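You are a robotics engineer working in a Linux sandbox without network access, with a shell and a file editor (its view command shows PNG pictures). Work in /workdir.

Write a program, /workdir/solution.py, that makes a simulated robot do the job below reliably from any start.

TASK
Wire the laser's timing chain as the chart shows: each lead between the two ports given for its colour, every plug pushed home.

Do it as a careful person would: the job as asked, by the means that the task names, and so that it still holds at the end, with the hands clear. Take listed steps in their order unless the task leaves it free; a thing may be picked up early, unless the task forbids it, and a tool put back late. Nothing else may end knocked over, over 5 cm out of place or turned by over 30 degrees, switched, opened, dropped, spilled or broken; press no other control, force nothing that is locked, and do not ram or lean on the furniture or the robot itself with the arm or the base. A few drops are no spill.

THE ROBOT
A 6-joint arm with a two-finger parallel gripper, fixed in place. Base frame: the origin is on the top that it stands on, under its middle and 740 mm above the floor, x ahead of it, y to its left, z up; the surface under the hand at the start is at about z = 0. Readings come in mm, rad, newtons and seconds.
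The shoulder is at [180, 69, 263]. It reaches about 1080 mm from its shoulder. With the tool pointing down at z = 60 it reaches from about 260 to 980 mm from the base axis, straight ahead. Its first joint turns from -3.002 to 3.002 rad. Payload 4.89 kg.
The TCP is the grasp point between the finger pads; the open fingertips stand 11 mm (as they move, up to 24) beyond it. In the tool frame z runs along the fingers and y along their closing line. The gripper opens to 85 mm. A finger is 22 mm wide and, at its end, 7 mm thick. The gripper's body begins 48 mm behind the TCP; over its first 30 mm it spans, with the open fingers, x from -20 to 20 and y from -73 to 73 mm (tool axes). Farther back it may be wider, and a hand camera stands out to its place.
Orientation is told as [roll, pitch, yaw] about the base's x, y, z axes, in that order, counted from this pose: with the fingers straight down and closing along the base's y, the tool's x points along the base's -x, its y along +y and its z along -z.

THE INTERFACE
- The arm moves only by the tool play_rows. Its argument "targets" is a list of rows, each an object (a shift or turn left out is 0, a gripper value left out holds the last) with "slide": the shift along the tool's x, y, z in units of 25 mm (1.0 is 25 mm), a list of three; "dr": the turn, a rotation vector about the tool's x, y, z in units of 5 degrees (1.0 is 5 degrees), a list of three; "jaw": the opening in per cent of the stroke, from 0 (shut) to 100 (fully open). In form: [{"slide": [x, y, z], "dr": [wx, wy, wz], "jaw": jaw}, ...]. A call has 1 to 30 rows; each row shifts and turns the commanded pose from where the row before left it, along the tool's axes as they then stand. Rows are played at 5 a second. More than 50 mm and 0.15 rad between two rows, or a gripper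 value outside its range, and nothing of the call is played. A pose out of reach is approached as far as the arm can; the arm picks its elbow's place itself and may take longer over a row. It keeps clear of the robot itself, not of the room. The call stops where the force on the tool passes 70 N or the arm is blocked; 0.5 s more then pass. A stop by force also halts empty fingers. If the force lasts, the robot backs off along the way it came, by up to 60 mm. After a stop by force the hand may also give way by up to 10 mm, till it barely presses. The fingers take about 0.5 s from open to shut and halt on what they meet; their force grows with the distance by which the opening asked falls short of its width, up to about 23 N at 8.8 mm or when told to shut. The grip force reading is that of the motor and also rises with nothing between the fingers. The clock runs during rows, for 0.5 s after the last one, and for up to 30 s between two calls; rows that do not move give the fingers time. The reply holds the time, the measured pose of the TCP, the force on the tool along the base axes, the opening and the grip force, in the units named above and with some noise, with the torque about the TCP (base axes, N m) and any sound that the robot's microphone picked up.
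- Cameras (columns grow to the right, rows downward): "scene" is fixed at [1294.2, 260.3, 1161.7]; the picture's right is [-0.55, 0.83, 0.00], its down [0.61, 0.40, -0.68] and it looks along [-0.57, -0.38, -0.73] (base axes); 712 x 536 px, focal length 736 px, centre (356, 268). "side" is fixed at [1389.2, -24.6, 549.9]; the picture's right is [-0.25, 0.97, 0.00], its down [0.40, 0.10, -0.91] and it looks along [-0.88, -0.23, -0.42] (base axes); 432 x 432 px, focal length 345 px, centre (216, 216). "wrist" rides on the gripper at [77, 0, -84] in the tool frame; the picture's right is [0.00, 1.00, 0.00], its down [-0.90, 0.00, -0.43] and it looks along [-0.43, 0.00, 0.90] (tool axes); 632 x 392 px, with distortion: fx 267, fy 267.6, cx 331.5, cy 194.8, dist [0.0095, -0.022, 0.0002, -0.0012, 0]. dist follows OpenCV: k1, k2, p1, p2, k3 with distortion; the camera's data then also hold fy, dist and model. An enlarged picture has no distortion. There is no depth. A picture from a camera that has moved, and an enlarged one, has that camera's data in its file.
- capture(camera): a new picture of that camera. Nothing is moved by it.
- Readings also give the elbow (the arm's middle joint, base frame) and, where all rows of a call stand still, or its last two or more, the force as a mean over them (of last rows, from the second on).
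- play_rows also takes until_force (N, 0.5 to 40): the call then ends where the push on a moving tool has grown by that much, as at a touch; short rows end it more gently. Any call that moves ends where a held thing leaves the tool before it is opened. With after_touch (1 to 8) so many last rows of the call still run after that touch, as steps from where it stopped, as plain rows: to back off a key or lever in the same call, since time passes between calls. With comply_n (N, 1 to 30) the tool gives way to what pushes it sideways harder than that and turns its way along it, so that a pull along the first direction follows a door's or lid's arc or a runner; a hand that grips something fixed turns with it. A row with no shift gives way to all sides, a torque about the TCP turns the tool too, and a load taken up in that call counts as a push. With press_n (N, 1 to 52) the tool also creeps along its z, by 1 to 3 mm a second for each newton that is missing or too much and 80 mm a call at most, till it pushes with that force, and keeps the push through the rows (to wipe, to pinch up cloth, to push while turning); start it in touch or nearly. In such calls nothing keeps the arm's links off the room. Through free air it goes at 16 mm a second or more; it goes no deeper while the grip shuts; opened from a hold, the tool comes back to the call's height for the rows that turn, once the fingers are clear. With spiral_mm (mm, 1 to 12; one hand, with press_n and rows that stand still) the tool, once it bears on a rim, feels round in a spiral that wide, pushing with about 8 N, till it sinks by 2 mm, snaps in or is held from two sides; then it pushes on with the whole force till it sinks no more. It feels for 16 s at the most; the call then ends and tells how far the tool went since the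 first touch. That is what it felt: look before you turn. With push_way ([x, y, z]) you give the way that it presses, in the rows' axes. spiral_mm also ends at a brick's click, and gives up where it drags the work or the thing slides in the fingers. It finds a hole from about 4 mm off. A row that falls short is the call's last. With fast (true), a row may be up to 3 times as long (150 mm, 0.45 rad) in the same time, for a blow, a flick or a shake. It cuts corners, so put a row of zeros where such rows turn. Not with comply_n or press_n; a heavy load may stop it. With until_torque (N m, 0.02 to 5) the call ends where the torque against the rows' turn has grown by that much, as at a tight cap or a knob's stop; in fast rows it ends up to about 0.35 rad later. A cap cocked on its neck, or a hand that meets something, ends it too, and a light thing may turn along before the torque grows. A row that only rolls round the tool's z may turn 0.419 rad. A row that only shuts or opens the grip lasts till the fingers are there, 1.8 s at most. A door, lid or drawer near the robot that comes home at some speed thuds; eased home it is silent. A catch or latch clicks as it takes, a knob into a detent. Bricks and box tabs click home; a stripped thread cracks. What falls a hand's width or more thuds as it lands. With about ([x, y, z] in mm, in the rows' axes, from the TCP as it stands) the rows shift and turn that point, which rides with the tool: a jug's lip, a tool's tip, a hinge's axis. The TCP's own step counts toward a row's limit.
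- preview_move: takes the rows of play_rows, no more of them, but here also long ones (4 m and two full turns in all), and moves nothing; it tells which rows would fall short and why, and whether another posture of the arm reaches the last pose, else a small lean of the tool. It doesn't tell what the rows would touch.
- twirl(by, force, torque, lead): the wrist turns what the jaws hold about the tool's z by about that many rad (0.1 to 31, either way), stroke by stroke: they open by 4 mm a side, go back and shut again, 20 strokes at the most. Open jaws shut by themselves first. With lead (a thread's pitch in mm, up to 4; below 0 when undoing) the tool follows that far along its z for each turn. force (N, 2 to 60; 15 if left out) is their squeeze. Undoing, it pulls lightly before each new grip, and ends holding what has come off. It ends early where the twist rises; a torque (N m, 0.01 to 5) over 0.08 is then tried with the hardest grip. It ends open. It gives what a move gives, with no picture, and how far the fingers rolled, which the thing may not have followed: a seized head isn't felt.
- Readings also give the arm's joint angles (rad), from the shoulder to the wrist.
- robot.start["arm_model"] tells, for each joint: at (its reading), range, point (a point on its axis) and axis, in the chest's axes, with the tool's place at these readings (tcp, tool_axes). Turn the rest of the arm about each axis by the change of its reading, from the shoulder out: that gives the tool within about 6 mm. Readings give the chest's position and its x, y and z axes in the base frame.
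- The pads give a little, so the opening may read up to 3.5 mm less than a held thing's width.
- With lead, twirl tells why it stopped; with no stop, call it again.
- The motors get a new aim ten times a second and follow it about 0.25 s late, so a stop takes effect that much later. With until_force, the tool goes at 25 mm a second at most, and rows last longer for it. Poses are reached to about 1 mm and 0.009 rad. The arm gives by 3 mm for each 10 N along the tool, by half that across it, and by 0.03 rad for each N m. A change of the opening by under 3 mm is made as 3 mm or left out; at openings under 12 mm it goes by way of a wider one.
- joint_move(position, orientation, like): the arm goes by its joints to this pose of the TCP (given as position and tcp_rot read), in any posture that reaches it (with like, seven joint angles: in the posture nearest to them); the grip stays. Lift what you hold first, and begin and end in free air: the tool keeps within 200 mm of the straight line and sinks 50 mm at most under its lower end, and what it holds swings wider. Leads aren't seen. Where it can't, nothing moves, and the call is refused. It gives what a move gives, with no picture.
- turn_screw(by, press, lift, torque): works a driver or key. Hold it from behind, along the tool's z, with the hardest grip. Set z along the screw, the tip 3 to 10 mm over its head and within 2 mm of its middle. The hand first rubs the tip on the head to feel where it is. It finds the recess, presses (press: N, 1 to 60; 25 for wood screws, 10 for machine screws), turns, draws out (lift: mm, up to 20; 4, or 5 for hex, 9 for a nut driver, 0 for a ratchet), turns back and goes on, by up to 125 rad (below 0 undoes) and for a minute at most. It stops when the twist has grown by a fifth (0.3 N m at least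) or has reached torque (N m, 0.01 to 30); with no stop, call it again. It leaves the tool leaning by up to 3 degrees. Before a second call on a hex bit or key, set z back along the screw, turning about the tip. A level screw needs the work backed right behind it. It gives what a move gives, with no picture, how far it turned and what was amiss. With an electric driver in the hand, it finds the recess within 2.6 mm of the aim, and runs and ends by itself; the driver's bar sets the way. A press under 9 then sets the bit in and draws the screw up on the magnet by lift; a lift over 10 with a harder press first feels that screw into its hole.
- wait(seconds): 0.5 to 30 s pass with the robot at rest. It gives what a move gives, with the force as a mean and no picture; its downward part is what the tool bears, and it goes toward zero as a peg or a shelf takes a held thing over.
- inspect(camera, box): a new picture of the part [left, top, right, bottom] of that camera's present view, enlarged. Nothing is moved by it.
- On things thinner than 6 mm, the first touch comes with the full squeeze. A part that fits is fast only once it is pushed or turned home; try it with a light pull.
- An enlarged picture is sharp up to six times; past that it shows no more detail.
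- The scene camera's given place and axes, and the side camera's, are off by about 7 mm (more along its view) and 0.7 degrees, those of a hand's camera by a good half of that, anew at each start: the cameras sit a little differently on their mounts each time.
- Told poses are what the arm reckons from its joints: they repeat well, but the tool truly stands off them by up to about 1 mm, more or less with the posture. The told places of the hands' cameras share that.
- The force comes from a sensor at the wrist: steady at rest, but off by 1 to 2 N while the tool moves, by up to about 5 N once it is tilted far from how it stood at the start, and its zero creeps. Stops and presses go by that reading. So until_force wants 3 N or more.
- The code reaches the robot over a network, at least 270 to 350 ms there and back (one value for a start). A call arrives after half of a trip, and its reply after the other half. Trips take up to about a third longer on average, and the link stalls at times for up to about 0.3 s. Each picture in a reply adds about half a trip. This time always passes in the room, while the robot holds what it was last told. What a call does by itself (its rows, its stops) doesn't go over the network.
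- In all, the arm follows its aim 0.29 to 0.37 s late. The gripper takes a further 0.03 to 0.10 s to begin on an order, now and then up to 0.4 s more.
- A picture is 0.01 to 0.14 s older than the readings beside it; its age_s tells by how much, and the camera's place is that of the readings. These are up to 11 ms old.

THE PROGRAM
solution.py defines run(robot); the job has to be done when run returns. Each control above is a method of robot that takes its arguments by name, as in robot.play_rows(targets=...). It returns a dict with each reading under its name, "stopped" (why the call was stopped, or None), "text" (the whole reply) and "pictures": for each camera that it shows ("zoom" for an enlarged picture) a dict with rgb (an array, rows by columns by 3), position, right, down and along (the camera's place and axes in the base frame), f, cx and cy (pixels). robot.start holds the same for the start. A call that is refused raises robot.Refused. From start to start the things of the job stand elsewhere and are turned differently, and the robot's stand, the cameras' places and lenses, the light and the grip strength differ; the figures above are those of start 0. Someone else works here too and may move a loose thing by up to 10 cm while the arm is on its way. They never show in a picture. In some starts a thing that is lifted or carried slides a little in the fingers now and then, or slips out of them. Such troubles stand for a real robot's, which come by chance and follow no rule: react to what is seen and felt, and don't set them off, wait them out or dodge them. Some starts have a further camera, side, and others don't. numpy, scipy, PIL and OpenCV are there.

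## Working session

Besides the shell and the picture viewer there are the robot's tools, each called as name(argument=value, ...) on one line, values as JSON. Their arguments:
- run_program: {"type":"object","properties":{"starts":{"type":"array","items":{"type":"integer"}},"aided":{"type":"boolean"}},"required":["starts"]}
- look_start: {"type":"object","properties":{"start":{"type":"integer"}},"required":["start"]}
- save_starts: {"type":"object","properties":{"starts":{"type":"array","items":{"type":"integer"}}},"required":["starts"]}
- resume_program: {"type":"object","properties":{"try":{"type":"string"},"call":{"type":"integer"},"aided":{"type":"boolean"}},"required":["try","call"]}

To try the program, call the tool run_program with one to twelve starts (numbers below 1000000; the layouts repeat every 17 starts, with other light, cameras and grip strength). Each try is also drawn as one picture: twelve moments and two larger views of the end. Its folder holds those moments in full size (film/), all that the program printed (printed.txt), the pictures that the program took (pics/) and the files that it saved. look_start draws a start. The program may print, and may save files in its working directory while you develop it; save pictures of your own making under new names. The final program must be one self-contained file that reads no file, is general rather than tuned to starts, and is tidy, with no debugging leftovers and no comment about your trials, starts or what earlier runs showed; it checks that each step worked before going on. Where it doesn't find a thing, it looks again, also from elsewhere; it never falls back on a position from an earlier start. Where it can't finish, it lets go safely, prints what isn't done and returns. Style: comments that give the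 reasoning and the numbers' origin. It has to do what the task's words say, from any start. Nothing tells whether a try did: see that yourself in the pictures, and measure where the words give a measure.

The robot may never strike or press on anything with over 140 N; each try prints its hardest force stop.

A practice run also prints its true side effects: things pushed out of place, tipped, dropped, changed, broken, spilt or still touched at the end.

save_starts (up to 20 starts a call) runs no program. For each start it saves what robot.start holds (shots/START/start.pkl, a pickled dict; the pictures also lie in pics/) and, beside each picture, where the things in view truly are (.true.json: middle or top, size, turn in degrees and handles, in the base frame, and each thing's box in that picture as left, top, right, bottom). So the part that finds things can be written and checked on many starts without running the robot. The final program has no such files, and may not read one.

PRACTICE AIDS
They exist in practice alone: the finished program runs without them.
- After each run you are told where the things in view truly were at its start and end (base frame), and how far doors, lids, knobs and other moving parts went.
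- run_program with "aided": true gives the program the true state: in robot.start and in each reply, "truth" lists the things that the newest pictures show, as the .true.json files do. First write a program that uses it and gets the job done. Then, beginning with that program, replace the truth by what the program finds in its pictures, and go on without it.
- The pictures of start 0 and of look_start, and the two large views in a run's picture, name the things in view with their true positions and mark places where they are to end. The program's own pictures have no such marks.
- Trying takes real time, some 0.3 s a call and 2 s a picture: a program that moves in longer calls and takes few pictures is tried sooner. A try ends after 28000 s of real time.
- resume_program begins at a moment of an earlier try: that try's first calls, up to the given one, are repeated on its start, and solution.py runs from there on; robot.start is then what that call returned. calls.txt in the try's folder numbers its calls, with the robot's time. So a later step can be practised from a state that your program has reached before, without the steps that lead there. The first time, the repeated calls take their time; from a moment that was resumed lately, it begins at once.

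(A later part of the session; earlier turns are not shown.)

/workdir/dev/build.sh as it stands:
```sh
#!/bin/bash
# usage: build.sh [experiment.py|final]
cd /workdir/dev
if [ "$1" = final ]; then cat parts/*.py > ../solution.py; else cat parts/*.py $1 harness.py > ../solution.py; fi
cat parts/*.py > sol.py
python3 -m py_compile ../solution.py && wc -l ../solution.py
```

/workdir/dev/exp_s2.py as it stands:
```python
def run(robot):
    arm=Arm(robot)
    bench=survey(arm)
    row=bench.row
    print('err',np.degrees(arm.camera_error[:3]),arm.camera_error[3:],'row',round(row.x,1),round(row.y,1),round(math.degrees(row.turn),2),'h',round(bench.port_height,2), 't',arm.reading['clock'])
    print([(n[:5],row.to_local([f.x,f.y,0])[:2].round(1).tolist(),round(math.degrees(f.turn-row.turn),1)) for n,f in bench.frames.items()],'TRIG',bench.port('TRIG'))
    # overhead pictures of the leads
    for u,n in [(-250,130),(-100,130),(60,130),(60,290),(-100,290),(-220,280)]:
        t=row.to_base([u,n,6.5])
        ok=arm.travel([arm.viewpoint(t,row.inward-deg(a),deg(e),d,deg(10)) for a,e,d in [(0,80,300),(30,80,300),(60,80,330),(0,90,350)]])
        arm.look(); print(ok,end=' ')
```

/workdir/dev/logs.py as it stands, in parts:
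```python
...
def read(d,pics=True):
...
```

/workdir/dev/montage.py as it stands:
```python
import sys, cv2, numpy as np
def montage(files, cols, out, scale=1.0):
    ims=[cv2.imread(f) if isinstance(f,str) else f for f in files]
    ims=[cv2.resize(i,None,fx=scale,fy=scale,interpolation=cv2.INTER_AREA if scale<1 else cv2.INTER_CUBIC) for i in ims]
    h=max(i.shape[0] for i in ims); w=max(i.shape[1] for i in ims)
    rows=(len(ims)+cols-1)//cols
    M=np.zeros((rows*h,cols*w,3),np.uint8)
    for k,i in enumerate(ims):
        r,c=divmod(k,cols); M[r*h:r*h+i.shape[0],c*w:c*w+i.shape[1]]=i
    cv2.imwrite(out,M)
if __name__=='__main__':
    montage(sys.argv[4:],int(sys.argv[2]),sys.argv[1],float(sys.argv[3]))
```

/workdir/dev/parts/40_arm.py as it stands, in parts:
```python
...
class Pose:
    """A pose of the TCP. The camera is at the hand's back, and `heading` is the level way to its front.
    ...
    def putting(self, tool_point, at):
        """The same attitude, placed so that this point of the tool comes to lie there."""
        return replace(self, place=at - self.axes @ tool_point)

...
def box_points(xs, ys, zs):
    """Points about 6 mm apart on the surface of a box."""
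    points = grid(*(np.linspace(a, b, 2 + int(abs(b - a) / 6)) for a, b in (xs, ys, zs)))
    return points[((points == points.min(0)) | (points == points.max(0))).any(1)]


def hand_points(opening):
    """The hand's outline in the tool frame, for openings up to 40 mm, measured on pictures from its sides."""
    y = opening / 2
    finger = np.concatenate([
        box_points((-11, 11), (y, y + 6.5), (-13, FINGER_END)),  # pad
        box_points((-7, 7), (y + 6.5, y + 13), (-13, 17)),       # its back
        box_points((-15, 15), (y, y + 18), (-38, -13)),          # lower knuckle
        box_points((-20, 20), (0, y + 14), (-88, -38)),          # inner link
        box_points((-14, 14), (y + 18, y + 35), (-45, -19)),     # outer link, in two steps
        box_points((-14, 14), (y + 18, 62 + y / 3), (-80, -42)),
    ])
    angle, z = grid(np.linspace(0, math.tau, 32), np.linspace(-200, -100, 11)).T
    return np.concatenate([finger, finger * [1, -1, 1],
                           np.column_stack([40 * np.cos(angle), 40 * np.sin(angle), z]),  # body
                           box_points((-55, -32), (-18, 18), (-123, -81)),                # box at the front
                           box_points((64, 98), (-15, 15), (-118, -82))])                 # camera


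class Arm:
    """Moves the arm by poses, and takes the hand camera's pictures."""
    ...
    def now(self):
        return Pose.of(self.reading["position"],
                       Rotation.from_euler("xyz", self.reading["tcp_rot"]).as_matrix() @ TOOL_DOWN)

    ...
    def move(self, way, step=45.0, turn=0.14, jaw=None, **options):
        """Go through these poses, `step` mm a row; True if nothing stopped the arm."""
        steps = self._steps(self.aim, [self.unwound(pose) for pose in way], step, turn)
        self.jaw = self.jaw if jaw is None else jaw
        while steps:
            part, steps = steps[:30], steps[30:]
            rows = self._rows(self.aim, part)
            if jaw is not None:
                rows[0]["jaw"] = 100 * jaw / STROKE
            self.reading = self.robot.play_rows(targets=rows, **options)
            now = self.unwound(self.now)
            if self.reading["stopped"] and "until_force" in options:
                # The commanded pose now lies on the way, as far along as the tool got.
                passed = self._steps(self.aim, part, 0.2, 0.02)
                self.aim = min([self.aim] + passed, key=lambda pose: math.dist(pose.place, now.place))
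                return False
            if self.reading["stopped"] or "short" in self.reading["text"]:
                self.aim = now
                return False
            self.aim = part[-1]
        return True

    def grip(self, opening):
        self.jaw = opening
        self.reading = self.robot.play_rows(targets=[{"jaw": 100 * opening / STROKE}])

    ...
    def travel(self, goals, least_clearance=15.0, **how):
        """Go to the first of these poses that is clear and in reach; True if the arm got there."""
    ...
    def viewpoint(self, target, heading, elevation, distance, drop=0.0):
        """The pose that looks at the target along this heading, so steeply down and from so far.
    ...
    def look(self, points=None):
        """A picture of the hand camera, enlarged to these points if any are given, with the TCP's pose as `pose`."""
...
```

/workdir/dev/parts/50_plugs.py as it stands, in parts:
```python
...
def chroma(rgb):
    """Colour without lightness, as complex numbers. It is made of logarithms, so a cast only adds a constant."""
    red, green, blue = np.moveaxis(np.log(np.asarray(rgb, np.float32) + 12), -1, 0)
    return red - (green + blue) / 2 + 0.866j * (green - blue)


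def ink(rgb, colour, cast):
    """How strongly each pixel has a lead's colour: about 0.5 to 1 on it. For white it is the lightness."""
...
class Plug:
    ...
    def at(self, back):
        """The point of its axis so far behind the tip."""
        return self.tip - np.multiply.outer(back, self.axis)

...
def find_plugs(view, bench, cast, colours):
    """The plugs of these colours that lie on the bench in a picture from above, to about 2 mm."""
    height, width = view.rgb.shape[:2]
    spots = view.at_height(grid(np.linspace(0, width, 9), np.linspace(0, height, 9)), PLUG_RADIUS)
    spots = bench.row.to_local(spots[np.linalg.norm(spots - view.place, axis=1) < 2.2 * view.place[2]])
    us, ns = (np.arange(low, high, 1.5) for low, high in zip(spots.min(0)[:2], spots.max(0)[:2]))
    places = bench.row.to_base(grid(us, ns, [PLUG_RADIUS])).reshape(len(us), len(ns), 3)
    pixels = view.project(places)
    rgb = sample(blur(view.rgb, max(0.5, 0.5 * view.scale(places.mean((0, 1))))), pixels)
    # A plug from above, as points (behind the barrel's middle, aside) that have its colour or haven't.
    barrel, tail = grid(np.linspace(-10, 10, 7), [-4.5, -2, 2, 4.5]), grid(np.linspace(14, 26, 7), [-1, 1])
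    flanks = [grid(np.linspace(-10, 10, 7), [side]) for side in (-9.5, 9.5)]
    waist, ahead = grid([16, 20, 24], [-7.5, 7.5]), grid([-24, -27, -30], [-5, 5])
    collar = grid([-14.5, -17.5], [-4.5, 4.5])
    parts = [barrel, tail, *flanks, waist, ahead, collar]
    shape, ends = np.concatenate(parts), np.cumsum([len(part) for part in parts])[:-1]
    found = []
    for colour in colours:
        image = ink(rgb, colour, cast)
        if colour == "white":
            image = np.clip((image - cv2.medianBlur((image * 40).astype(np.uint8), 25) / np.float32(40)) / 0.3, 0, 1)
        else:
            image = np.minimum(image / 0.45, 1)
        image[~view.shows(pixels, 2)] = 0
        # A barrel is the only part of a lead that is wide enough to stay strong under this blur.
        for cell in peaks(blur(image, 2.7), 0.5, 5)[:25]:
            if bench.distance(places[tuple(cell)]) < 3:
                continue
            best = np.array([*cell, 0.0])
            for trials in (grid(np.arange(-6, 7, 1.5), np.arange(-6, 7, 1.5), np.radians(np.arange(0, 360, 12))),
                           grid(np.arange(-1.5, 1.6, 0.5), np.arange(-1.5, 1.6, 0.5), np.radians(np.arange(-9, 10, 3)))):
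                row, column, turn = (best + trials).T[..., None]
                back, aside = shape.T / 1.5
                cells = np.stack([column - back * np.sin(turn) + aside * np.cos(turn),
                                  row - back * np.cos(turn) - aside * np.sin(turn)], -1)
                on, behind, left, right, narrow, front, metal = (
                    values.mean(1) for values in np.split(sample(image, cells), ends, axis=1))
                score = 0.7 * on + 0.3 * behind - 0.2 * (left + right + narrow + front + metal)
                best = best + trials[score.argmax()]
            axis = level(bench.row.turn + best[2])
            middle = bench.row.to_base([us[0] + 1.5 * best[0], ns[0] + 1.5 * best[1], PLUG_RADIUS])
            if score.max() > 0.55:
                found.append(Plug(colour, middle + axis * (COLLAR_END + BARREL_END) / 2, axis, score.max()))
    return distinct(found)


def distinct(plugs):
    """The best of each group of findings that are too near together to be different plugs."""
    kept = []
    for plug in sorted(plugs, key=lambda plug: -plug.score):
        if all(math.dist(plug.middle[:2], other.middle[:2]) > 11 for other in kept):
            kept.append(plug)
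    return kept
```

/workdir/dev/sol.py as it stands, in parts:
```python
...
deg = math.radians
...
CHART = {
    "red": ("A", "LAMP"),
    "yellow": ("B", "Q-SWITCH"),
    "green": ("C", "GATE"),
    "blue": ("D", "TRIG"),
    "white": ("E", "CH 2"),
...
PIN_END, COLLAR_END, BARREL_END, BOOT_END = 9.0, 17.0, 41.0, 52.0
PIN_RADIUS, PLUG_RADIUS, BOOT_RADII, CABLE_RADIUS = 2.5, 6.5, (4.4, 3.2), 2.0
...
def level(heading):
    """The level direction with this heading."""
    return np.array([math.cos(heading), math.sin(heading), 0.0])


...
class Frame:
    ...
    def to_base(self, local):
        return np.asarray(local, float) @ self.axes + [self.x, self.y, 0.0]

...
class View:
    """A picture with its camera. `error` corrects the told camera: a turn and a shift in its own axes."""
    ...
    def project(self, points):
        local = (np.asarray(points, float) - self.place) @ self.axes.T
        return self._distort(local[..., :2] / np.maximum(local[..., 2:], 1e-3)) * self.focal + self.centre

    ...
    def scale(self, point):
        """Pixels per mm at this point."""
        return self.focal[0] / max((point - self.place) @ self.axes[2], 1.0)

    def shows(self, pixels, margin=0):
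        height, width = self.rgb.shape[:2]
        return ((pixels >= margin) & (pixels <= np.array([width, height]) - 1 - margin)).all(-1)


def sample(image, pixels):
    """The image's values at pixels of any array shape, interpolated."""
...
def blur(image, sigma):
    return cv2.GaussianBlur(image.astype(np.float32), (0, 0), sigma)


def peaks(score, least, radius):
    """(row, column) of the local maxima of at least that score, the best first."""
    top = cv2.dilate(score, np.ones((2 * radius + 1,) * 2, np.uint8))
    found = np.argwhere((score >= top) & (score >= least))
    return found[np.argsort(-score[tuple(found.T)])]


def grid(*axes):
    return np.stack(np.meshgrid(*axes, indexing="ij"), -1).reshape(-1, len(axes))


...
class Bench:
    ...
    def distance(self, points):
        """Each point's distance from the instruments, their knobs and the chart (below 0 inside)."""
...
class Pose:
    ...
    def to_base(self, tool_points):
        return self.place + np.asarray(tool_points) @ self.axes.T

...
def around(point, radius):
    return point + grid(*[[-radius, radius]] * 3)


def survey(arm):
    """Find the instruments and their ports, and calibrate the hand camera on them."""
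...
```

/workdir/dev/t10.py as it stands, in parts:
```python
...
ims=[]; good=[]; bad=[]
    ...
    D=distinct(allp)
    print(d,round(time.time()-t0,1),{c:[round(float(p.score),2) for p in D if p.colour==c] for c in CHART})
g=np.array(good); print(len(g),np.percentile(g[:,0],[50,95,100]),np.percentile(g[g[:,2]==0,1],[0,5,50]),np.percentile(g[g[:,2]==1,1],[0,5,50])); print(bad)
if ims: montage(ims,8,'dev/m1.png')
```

```bash
cd /workdir; python3 - <<'E'
p='dev/parts/50_plugs.py'; s=open(p).read()
a=s.index('    # A plug from above'); b=s.index('def distinct')
s=s[:a]+'''    # A plug from above, as points (behind the barrel's middle, aside) that have its colour or haven't.
    along = np.linspace(-10, 10, 7)
    parts = [grid(along, [-4.5]), grid(along, [4.5]), grid(np.linspace(14, 26, 7), [-1, 1]),  # barrel, boot
             grid(along, [-9.5, 9.5]), grid([18, 22, 26], [-6.5, 6.5]),                       # beside them
             grid([-25, -28], [-6, 6]), grid([-15, -18], [-5, 5])]                            # pin, collar
    shape, ends = np.concatenate(parts), np.cumsum([len(part) for part in parts])[:-1]
    found = []
    for colour in colours:
        image = ink(rgb, colour, cast)
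        if colour == "white":
            image = np.maximum(image - cv2.medianBlur((image * 40).astype(np.uint8), 25) / np.float32(40), 0)
        image[~view.shows(pixels, 2)] = 0
        strength = cv2.dilate(blur(image, 1.3), np.ones((9, 9), np.uint8))
        image = np.minimum(image / np.maximum(strength, 0.2 if colour == "white" else 0.4), 1)
        # A barrel is the only part of a lead that is wide enough to stay strong under this blur.
        for cell in peaks(blur(image, 2.7), 0.6, 5)[:12]:
            if bench.distance(places[tuple(cell)]) < 3:
                continue
            best = np.array([*cell, 0.0])
            for trials in (grid(np.arange(-6, 7, 1.5), np.arange(-6, 7, 1.5), np.radians(np.arange(0, 360, 12))),
                           grid(np.arange(-1.5, 1.6, 0.5), np.arange(-1.5, 1.6, 0.5), np.radians(np.arange(-9, 10, 3)))):
                row, column, turn = (best + trials).T[..., None]
                back, aside = shape.T / 1.5
                cells = np.stack([column - back * np.sin(turn) + aside * np.cos(turn),
                                  row - back * np.cos(turn) - aside * np.sin(turn)], -1)
                left, right, boot, *bare = (values.mean(1) for values in np.split(sample(image, cells), ends, axis=1))
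                score = 0.4 * (left + right) + 0.2 * boot - np.dot([0.4, 0.3, 0.2, 0.2], bare)
                best = best + trials[score.argmax()]
            axis = level(bench.row.turn + best[2])
            middle = bench.row.to_base([us[0] + 1.5 * best[0], ns[0] + 1.5 * best[1], PLUG_RADIUS])
            if score.max() > 0.45:
                found.append(Plug(colour, middle + axis * (COLLAR_END + BARREL_END) / 2, axis, float(score.max())))
    return distinct(found)


'''+s[b:]
open(p,'w').write(s)
s=open('dev/t10.py').read()
s=s.replace("print(d,round(time.time()-t0,1),{c:[round(float(p.score),2) for p in D if p.colour==c] for c in CHART})","print(d[9:],round(time.time()-t0,1),' '.join(c[0]+str([int(100*p.score) for p in D if p.colour==c][:4]).replace(' ','') for c in CHART))")
s=s.replace("print(bad)","print(len(bad))").replace("if ims: montage(ims,8,'dev/m1.png')","o=np.argsort([-b[2] for b in bad])[:32]; print([int(100*bad[i][2]) for i in o]); montage([ims[i] for i in o],8,'dev/m1.png')")
open('dev/t10.py','w').write(s)
E
dev/build.sh exp_s2.py; python3 dev/t10.py | cut -c1-300
```

```text
836 ../solution.py
start1 1.7 r[96,96,52,46] y[84,74,58,58] g[95,90] b[95,94,53,51] w[92,89,73,68] o[92,88,59,57]
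start3 1.6 r[96,93,53,52] y[92,88,68,66] g[97,92] b[88,84,54,53] w[86,86,67,62] o[91,91,53,51]
start5 1.8 r[96,93,61,53] y[80,76,67,62] g[94,88] b[90,84,54,53] w[93,88,67,60] o[93,92,58,51]
start6 1.6 r[97,95,47] y[91,90,57,55] g[94,91] b[90,85,53,53] w[91,86,61,60] o[92,91,58,53]
start7 1.7 r[89,87,54,52] y[90,81,68,61] g[93,88] b[89,86,59,59] w[89,87,73,64] o[90,87,52,50]
start8 1.6 r[94,93,55,53] y[89,80,57,56] g[95,92,61] b[94,89,55,54] w[93,92,66,61] o[92,89,45]
start10 1.7 r[92,91,56,55] y[78,69,64,61] g[97,93] b[85,84,53,50] w[85,84,65,65] o[94,87,55,54]
start11 1.8 r[93,91,55,53] y[82,79,60,57] g[95,91] b[92,89,58,56] w[88,86,64,64] o[93,92,56,56]
start12 1.8 r[86,84,54,53] y[82,76,61,60] g[94,91] b[87,81,55,55] w[89,89,67,63] o[92,91,55,50]
start13 1.7 r[96,93,72,65] y[93,87,60,59] g[96,94] b[90,87,54,51] w[87,85,64,62] o[89,87,55,52]
start14 1.5 r[94,93,54,52] y[92,91,57,56] g[96,93] b[96,95,49,49] w[90,87,64,61] o[92,90,50,48]
start15 1.8 r[91,90,66,62] y[87,79,59,58] g[96,90] b[89,86,53,52] w[88,87,63,57] o[90,90,57,48]
start16 1.5 r[97,95,51,50] y[79,71,57,57] g[97,92] b[88,83,54,53] w[94,93,62,62] o[87,80,65,59]
start9 1.7 r[96,94,54,52] y[93,88,58,57] g[95,92] b[89,85,57,54] w[94,89,78,67] o[88,87,50,50]
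629 [1.76 4.13 5.85] [0.48 0.56 0.83] [0.75 0.78 0.87]
828
[78, 75, 74, 73, 72, 69, 68, 68, 68, 68, 68, 68, 68, 67, 67, 67, 67, 66, 66, 66, 66, 66, 66, 65, 65, 65, 65, 65, 65, 65, 64, 64]
```

View /workdir/dev/m1.png

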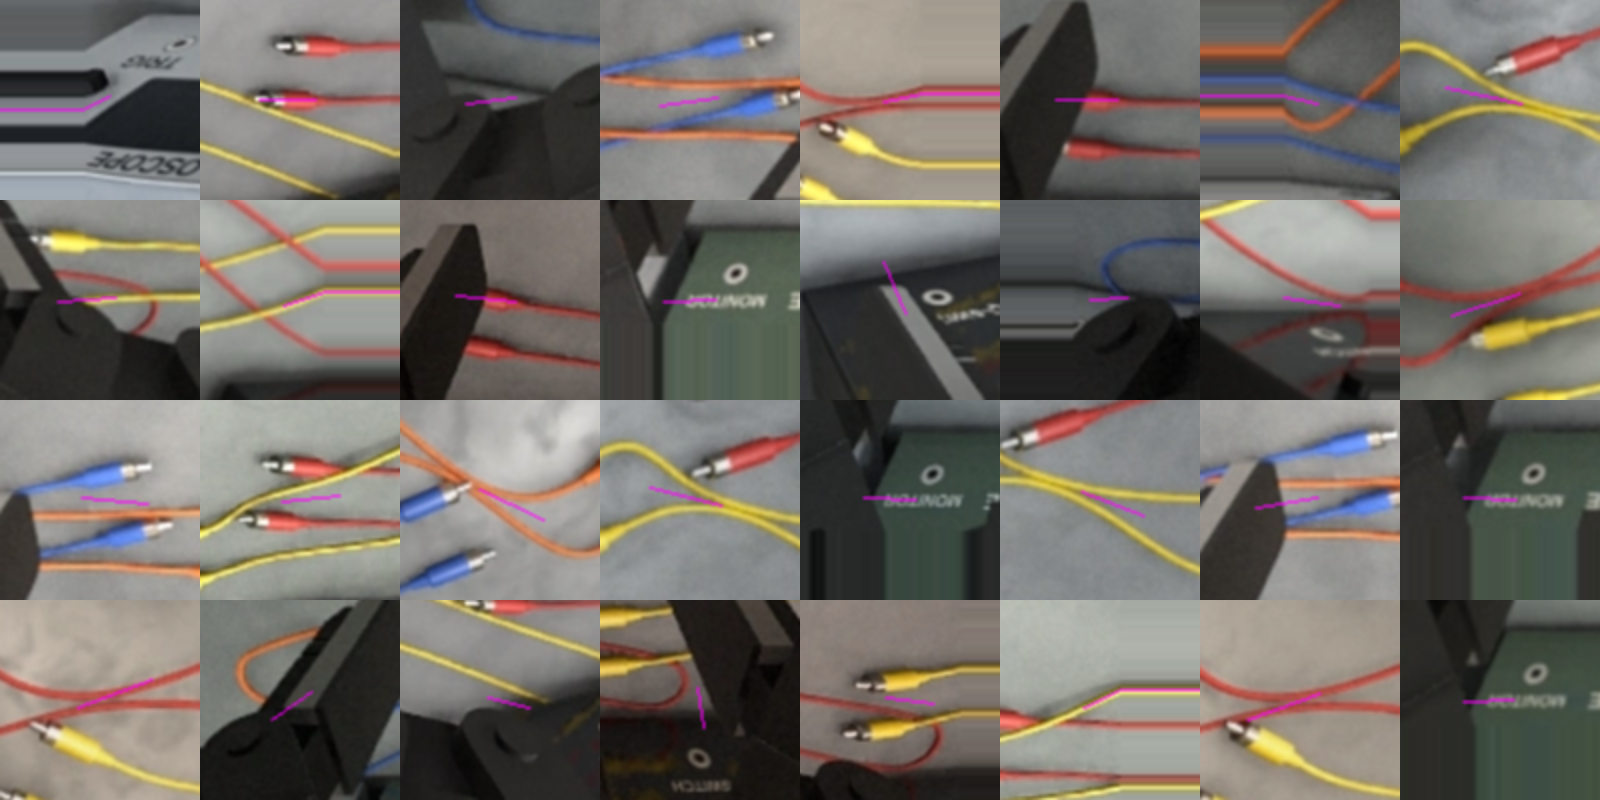

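```bash
cd /workdir; python3 - <<'E'
p='dev/parts/50_plugs.py'; s=open(p).read()
s=s.replace('''            image = np.maximum(image - cv2.medianBlur((image * 40).astype(np.uint8), 25) / np.float32(40), 0)
''','''            ground = cv2.medianBlur(rgb.mean(2).astype(np.uint8), 25)
            image = np.maximum(image - np.log(ground + np.float32(12)), 0)
''')
s=s.replace('''            if score.max() > 0.45:
                found.append(Plug(colour, middle + axis * (COLLAR_END + BARREL_END) / 2, axis, float(score.max())))
''','''            plug = Plug(colour, middle + axis * (COLLAR_END + BARREL_END) / 2, axis, float(score.max()))
            if plug.score > 0.55 and view.shows(view.project(plug.at([0, BOOT_END])), 4).all():
                found.append(plug)
''')
open(p,'w').write(s)
p='dev/parts/40_arm.py'; s=open(p).read()
s=s.replace("box_points((-55, -32), (-18, 18), (-123, -81)),                # box at the front","box_points((-53.5, -32), (-18, 18), (-123, -83)),              # box at the front")
s=s.replace('''            if self.reading["stopped"] or "short" in self.reading["text"]:
                self.aim = now
''','''            # Rows that fall short by little aren't reported; the arm itself gives by up to 0.3 mm for each newton.
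            if self.reading["stopped"] or "short" in self.reading["text"] \\
                    or math.dist(now.place, part[-1].place) > 2.5 + 0.3 * np.linalg.norm(self.force):
                self.aim = now
''')
open(p,'w').write(s)
E
cat > dev/exp_close.py <<'E'
def run(robot):
    import pickle
    arm=Arm(robot)
    bench=survey(arm)
    row=bench.row
    views=[]
    for u,n in [(-130,130),(70,130),(70,300),(-130,300)]:
        t=row.to_base([u,n,6.5])
        ok=arm.travel([arm.viewpoint(t,row.inward-deg(a),deg(e),d,deg(16)) for a,e,d in [(0,85,320),(30,85,320),(60,85,330),(0,90,350)]])
        views.append(View(robot.inspect(camera='wrist',box=[150,0,512,225])['pictures']['zoom'],arm.camera_error))
    tints=np.concatenate([chroma(v.rgb[::4,::4]).ravel() for v in views]); cast=np.median(tints.real)+1j*np.median(tints.imag)
    D=distinct([p for v in views for p in find_plugs(v,bench,cast,CHART)])
    print(' '.join(c[0]+str([int(100*p.score) for p in D if p.colour==c][:4]).replace(' ','') for c in CHART))
    arm.grip(24)
    out=[]
    for c in CHART:
        for p in [p for p in D if p.colour==c][:2]:
            vs=[]
            for ys in ((55,-55,35,-35),(0,20,-20,40,-40)):
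                if arm.travel([Pose(np.zeros(3),p.heading,deg(20)).putting(np.array([8,y,75.]),p.at(32)) for y in ys],least_clearance=8):
                    vs.append(arm.look([around(p.at(5),14),around(p.at(50),14)]))
            print(len(vs),end='')
            out.append((vars(p),[vars(v)|{'pose':vars(v.pose),'rgb':cv2.imencode('.png',v.rgb)[1]} for v in vs]))
    pickle.dump((cast,out),open('close.pkl','wb'))
E
dev/build.sh exp_close.py
```

```text
853 ../solution.py
```

run_program(starts=[0,26,10,13,28], aided=true)

```text
start 0: the program ran to its end; ended at 123 s after 118 calls; force stops 0; side effects: none; picture: runs/015_start0/film.png
truly, at the start (base frame, mm): green lead middle [746.0, -208.0, 3.0]; green plug middle [610.0, -123.0, 6.0], turned 63.0 degrees; green plug middle [592.0, -162.0, 6.0], turned 65.0 degrees; white lead middle [364.0, -169.0, 3.0]; white plug middle [476.0, -55.0, 7.0], turned -65.0 degrees; white plug middle [502.0, -89.0, 7.0], turned -130.0 degrees; red lead middle [726.0, -263.0, 3.0]; red plug middle [571.0, -246.0, 6.0], turned -93.0 degrees; red plug middle [564.0, -275.0, 6.0], turned -90.0 degrees; orange lead middle [276.0, -120.0, 4.0]; orange plug middle [424.0, -187.0, 7.0], turned 25.0 degrees; orange plug middle [396.0, -225.0, 7.0], turned -118.0 degrees; yellow lead middle [782.0, -323.0, 3.0]; yellow plug middle [622.0, -331.0, 7.0], turned 93.0 degrees; yellow plug middle [630.0, -373.0, 7.0], turned 59.0 degrees; blue lead middle [194.0, -388.0, 3.0]
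truly, at the end (base frame, mm): green lead middle [746.0, -208.0, 3.0]; green plug middle [610.0, -123.0, 6.0], turned 63.0 degrees; green plug middle [592.0, -162.0, 6.0], turned 65.0 degrees; white lead middle [364.0, -169.0, 3.0]; white plug middle [476.0, -55.0, 7.0], turned -65.0 degrees; white plug middle [502.0, -89.0, 7.0], turned -130.0 degrees; red lead middle [726.0, -263.0, 3.0]; red plug middle [571.0, -246.0, 6.0], turned -93.0 degrees; red plug middle [564.0, -275.0, 6.0], turned -90.0 degrees; orange lead middle [276.0, -120.0, 4.0]; orange plug middle [424.0, -187.0, 7.0], turned 25.0 degrees; orange plug middle [396.0, -225.0, 7.0], turned -118.0 degrees; yellow lead middle [782.0, -323.0, 3.0]; yellow plug middle [622.0, -331.0, 7.0], turned 93.0 degrees; yellow plug middle [630.0, -373.0, 7.0], turned 59.0 degrees; blue lead middle [194.0, -388.0, 3.0]
r[99,99] y[98,97] g[98,98] b[96,95] w[90,84] o[96,96]
222220222222real 46 s, cpu 6 s

start 26: the program ran to its end; ended at 110 s after 112 calls; force stops 0; side effects: none; picture: runs/015_start26/film.png
truly, at the start (base frame, mm): green lead middle [756.0, -111.0, 3.0]; green plug middle [596.0, -131.0, 7.0], turned -65.0 degrees; green plug middle [607.0, -172.0, 7.0], turned 94.0 degrees; white lead middle [353.0, -174.0, 6.0]; white plug middle [492.0, -167.0, 7.0], turned 123.0 degrees; white plug middle [511.0, -206.0, 7.0], turned 120.0 degrees; red lead middle [727.0, -302.0, 3.0]; red plug middle [594.0, -241.0, 7.0], turned -124.0 degrees; red plug middle [567.0, -275.0, 7.0], turned 47.0 degrees; orange lead middle [263.0, -116.0, 3.0]; orange plug middle [414.0, -170.0, 7.0], turned -137.0 degrees; orange plug middle [394.0, -208.0, 7.0], turned -131.0 degrees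; yellow lead middle [780.0, -366.0, 3.0]; yellow plug middle [628.0, -331.0, 7.0], turned -100.0 degrees; yellow plug middle [618.0, -373.0, 7.0], turned 74.0 degrees; blue lead middle [324.0, -413.0, 3.0]
truly, at the end (base frame, mm): green lead middle [756.0, -111.0, 3.0]; green plug middle [596.0, -131.0, 7.0], turned -65.0 degrees; green plug middle [607.0, -172.0, 7.0], turned 94.0 degrees; white lead middle [353.0, -174.0, 6.0]; white plug middle [492.0, -167.0, 7.0], turned 123.0 degrees; white plug middle [511.0, -206.0, 7.0], turned 120.0 degrees; red lead middle [727.0, -302.0, 3.0]; red plug middle [594.0, -241.0, 7.0], turned -124.0 degrees; red plug middle [567.0, -275.0, 7.0], turned 47.0 degrees; orange lead middle [263.0, -116.0, 3.0]; orange plug middle [414.0, -170.0, 7.0], turned -137.0 degrees; orange plug middle [394.0, -208.0, 7.0], turned -131.0 degrees; yellow lead middle [780.0, -366.0, 3.0]; yellow plug middle [628.0, -331.0, 7.0], turned -100.0 degrees; yellow plug middle [618.0, -373.0, 7.0], turned 74.0 degrees; blue lead middle [324.0, -413.0, 3.0]
r[99,98] y[98,95] g[99,98] b[98,98] w[90,82] o[95,91]
002222222222real 43 s, cpu 6 s

start 10: the program ran to its end; ended at 119 s after 117 calls; force stops 0; side effects: none; picture: runs/015_start10/film.png
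truly, at the start (base frame, mm): green lead middle [822.0, -247.0, 3.0]; green plug middle [691.0, -154.0, 7.0], turned -71.0 degrees; green plug middle [671.0, -192.0, 7.0], turned 16.0 degrees; white lead middle [221.0, -223.0, 3.0]; white plug middle [359.0, -143.0, 7.0], turned 121.0 degrees; white plug middle [376.0, -183.0, 7.0], turned -77.0 degrees; red lead middle [806.0, -351.0, 3.0]; red plug middle [651.0, -313.0, 7.0], turned 63.0 degrees; red plug middle [646.0, -357.0, 6.0], turned -95.0 degrees; orange lead middle [306.0, -329.0, 3.0]; orange plug middle [450.0, -259.0, 7.0], turned -172.0 degrees; orange plug middle [463.0, -300.0, 7.0], turned 109.0 degrees; yellow lead middle [730.0, -342.0, 5.0]; yellow plug middle [576.0, -373.0, 7.0], turned 98.0 degrees; yellow plug middle [590.0, -413.0, 7.0], turned 106.0 degrees; blue lead middle [208.0, -456.0, 3.0]
truly, at the end (base frame, mm): green lead middle [822.0, -247.0, 3.0]; green plug middle [691.0, -154.0, 7.0], turned -71.0 degrees; green plug middle [671.0, -192.0, 7.0], turned 16.0 degrees; white lead middle [221.0, -223.0, 3.0]; white plug middle [359.0, -143.0, 7.0], turned 121.0 degrees; white plug middle [376.0, -183.0, 7.0], turned -77.0 degrees; red lead middle [806.0, -351.0, 3.0]; red plug middle [651.0, -313.0, 7.0], turned 63.0 degrees; red plug middle [646.0, -357.0, 6.0], turned -95.0 degrees; orange lead middle [306.0, -329.0, 3.0]; orange plug middle [450.0, -259.0, 7.0], turned -172.0 degrees; orange plug middle [463.0, -300.0, 7.0], turned 109.0 degrees; yellow lead middle [730.0, -342.0, 5.0]; yellow plug middle [576.0, -373.0, 7.0], turned 98.0 degrees; yellow plug middle [590.0, -413.0, 7.0], turned 106.0 degrees; blue lead middle [208.0, -456.0, 3.0]
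r[98,96] y[96,90] g[99,98] b[95,93] w[83,79] o[96,95]
222200222222real 43 s, cpu 6 s

start 13: the program ran to its end; ended at 117 s after 126 calls; force stops 0; side effects: none; picture: runs/015_start13/film.png
truly, at the start (base frame, mm): green lead middle [830.0, -71.0, 3.0]; green plug middle [679.0, -18.0, 7.0], turned -91.0 degrees; green plug middle [670.0, -60.0, 7.0], turned 68.0 degrees; white lead middle [216.0, -215.0, 3.0]; white plug middle [330.0, -102.0, 7.0], turned 142.0 degrees; white plug middle [356.0, -136.0, 7.0], turned -155.0 degrees; red lead middle [737.0, -236.0, 3.0]; red plug middle [601.0, -202.0, 7.0], turned -121.0 degrees; red plug middle [577.0, -237.0, 7.0], turned 48.0 degrees; orange lead middle [300.0, -188.0, 5.0]; orange plug middle [463.0, -190.0, 7.0], turned 127.0 degrees; orange plug middle [444.0, -229.0, 7.0], turned -126.0 degrees; yellow lead middle [824.0, -317.0, 3.0]; yellow plug middle [679.0, -263.0, 7.0], turned -112.0 degrees; yellow plug middle [662.0, -301.0, 7.0], turned 62.0 degrees; blue lead middle [201.0, -362.0, 3.0]
truly, at the end (base frame, mm): green lead middle [830.0, -71.0, 3.0]; green plug middle [679.0, -18.0, 7.0], turned -91.0 degrees; green plug middle [670.0, -60.0, 7.0], turned 68.0 degrees; white lead middle [216.0, -215.0, 3.0]; white plug middle [330.0, -102.0, 7.0], turned 142.0 degrees; white plug middle [356.0, -136.0, 7.0], turned -155.0 degrees; red lead middle [737.0, -236.0, 3.0]; red plug middle [601.0, -202.0, 7.0], turned -121.0 degrees; red plug middle [577.0, -237.0, 7.0], turned 48.0 degrees; orange lead middle [300.0, -188.0, 5.0]; orange plug middle [463.0, -190.0, 7.0], turned 127.0 degrees; orange plug middle [444.0, -229.0, 7.0], turned -126.0 degrees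; yellow lead middle [824.0, -317.0, 3.0]; yellow plug middle [679.0, -263.0, 7.0], turned -112.0 degrees; yellow plug middle [662.0, -301.0, 7.0], turned 62.0 degrees; blue lead middle [201.0, -362.0, 3.0]
r[98,98,69] y[97,95] g[99,98] b[97,95] w[87,82] o[94,94]
002202222222real 44 s, cpu 7 s

start 28: the program ran to its end; ended at 121 s after 139 calls; force stops 0; side effects: none; picture: runs/015_start28/film.png
truly, at the start (base frame, mm): green lead middle [738.0, -145.0, 3.0]; green plug middle [583.0, -186.0, 7.0], turned -57.0 degrees; green plug middle [600.0, -225.0, 7.0], turned 102.0 degrees; white lead middle [272.0, -164.0, 3.0]; white plug middle [430.0, -191.0, 7.0], turned 81.0 degrees; white plug middle [417.0, -232.0, 7.0], turned -117.0 degrees; red lead middle [583.0, -402.0, 3.0]; red plug middle [434.0, -343.0, 7.0], turned -94.0 degrees; red plug middle [424.0, -384.0, 7.0], turned 66.0 degrees; orange lead middle [171.0, -200.0, 3.0]; orange plug middle [326.0, -241.0, 7.0], turned 76.0 degrees; orange plug middle [309.0, -281.0, 7.0], turned -122.0 degrees; yellow lead middle [798.0, -366.0, 3.0]; yellow plug middle [638.0, -363.0, 7.0], turned -73.0 degrees; yellow plug middle [642.0, -405.0, 7.0], turned 86.0 degrees; blue lead middle [171.0, -328.0, 3.0]
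truly, at the end (base frame, mm): green lead middle [738.0, -145.0, 3.0]; green plug middle [583.0, -186.0, 7.0], turned -57.0 degrees; green plug middle [600.0, -225.0, 7.0], turned 102.0 degrees; white lead middle [272.0, -164.0, 3.0]; white plug middle [430.0, -191.0, 7.0], turned 81.0 degrees; white plug middle [417.0, -232.0, 7.0], turned -117.0 degrees; red lead middle [583.0, -402.0, 3.0]; red plug middle [434.0, -343.0, 7.0], turned -94.0 degrees; red plug middle [424.0, -384.0, 7.0], turned 66.0 degrees; orange lead middle [171.0, -200.0, 3.0]; orange plug middle [326.0, -241.0, 7.0], turned 76.0 degrees; orange plug middle [309.0, -281.0, 7.0], turned -122.0 degrees; yellow lead middle [798.0, -366.0, 3.0]; yellow plug middle [638.0, -363.0, 7.0], turned -73.0 degrees; yellow plug middle [642.0, -405.0, 7.0], turned 86.0 degrees; blue lead middle [171.0, -328.0, 3.0]
r[98,97] y[97,97] g[98,97] b[96,95] w[92,87] o[97,94]
222222222222real 48 s, cpu 7 s
```

```bash
cd /workdir; cat > dev/closeups.py <<'E'
import sys; sys.path.insert(0,'/workdir/dev')
from sol import *
import pickle, glob
def load():
    out=[]
    for d in sorted(glob.glob('/workdir/runs/015_*')):
        cast,items=pickle.load(open(d+'/close.pkl','rb'))
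        for p,vs in items:
            views=[]
            for v in vs:
                w=View.__new__(View); w.__dict__.update(v); w.rgb=cv2.imdecode(v['rgb'],1); w.pose=Pose(**v['pose']); views.append(w)
            if views: out.append((d[-7:],cast,Plug(**p),views))
    return out
E
python3 - <<'E'
import sys; sys.path.insert(0,'/workdir/dev')
from closeups import *
from montage import montage
A=load(); ims=[]
for d,cast,p,vs in A:
    if p.colour=='white' : ims+=[v.rgb[:,170:470,::-1] for v in vs[:1]]
for d,cast,p,vs in A:
    if d=='start26' and p.colour!='white': ims+=[v.rgb[:,170:470,::-1] for v in vs[1:]]
print(vs[0].focal,vs[0].scale(p.tip))
montage(ims,6,'/workdir/dev/m1.png')
E
```

```text
[858.5 858.5] 4.393172384187063
```

View /workdir/dev/m1.png

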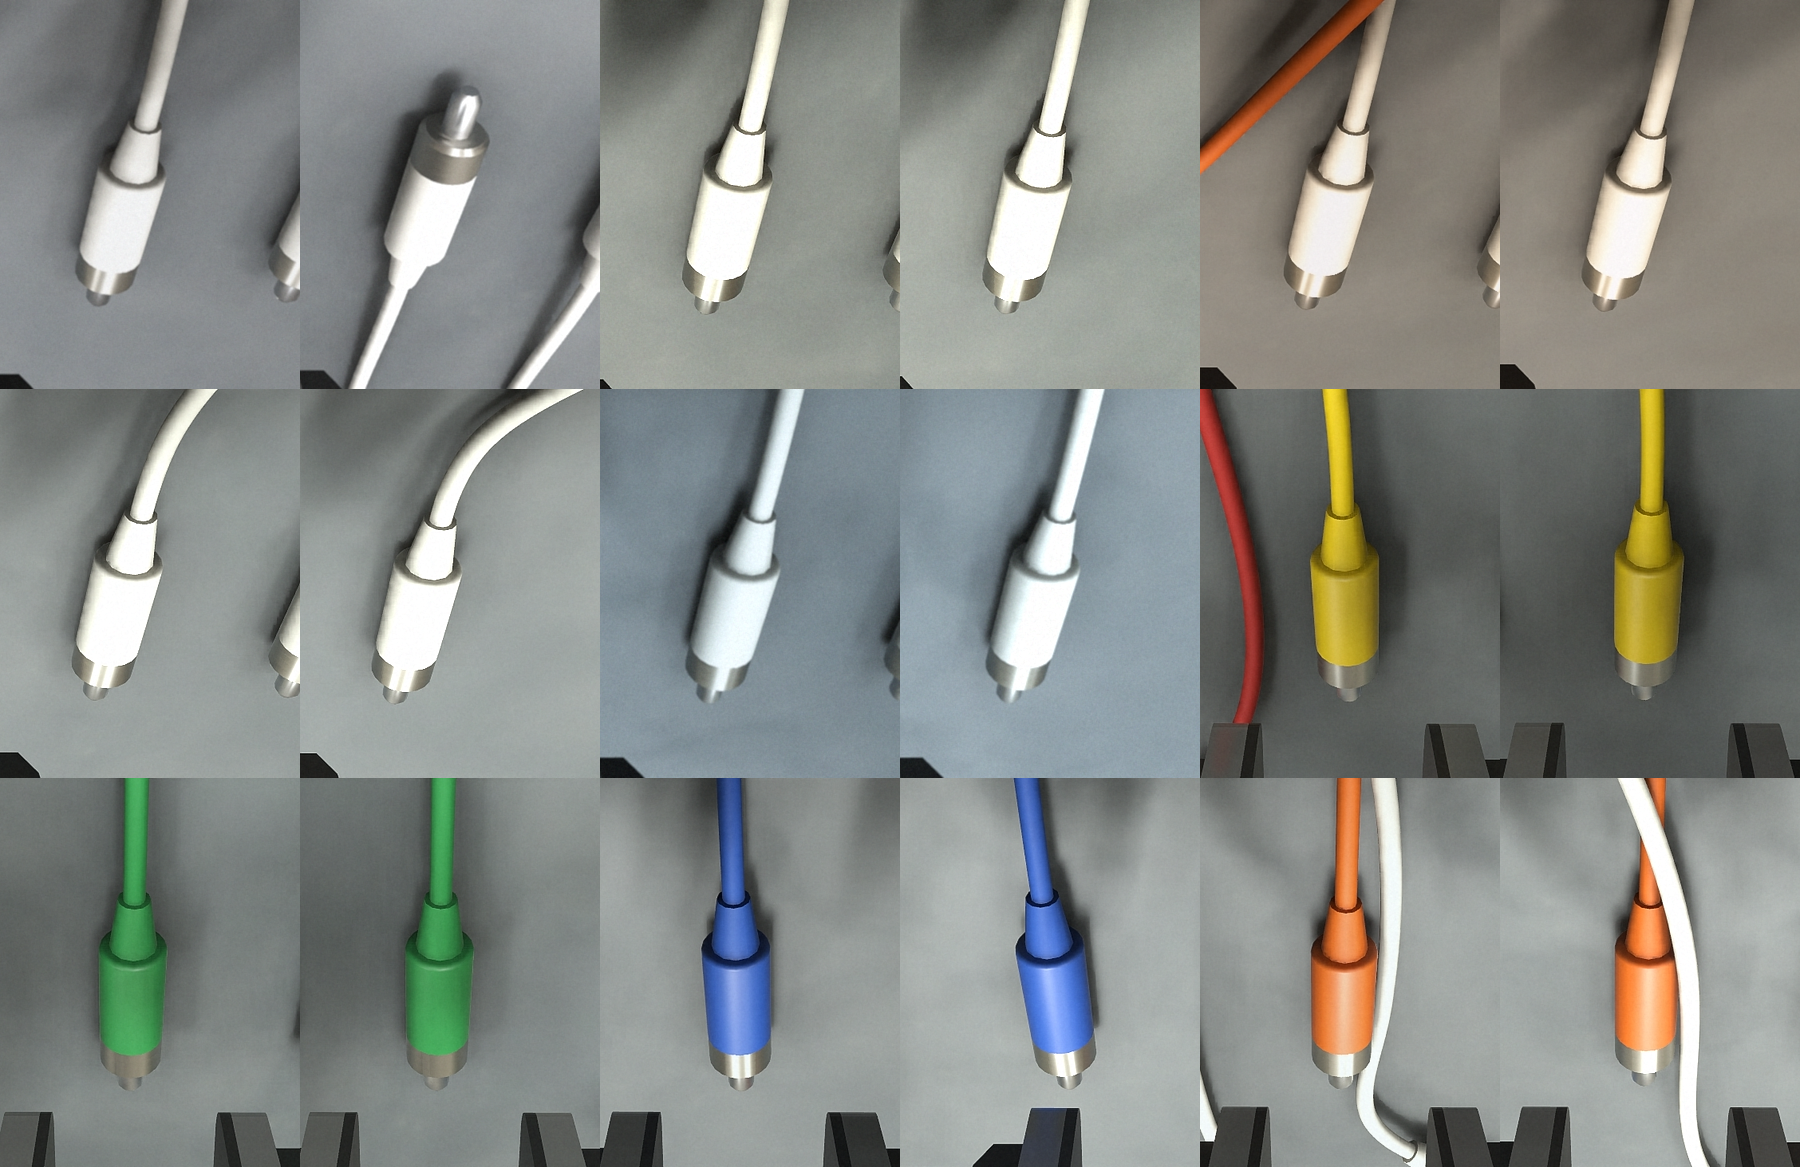

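```bash
cd /workdir; ls runs/005_start0/pics/*.png | xargs -n1 basename | tr '\n' ' '; python3 dev/montage.py dev/m1.png 3 0.9 $(ls runs/005_start0/pics/*zoom.png | tail -6)
```

```text
000_scene.png 000_side.png 000_wrist.png 004_zoom.png 006_zoom.png 009_zoom.png 010_wrist.png 012_zoom.png 013_wrist.png 015_zoom.png 016_wrist.png 019_zoom.png 020_wrist.png 
```

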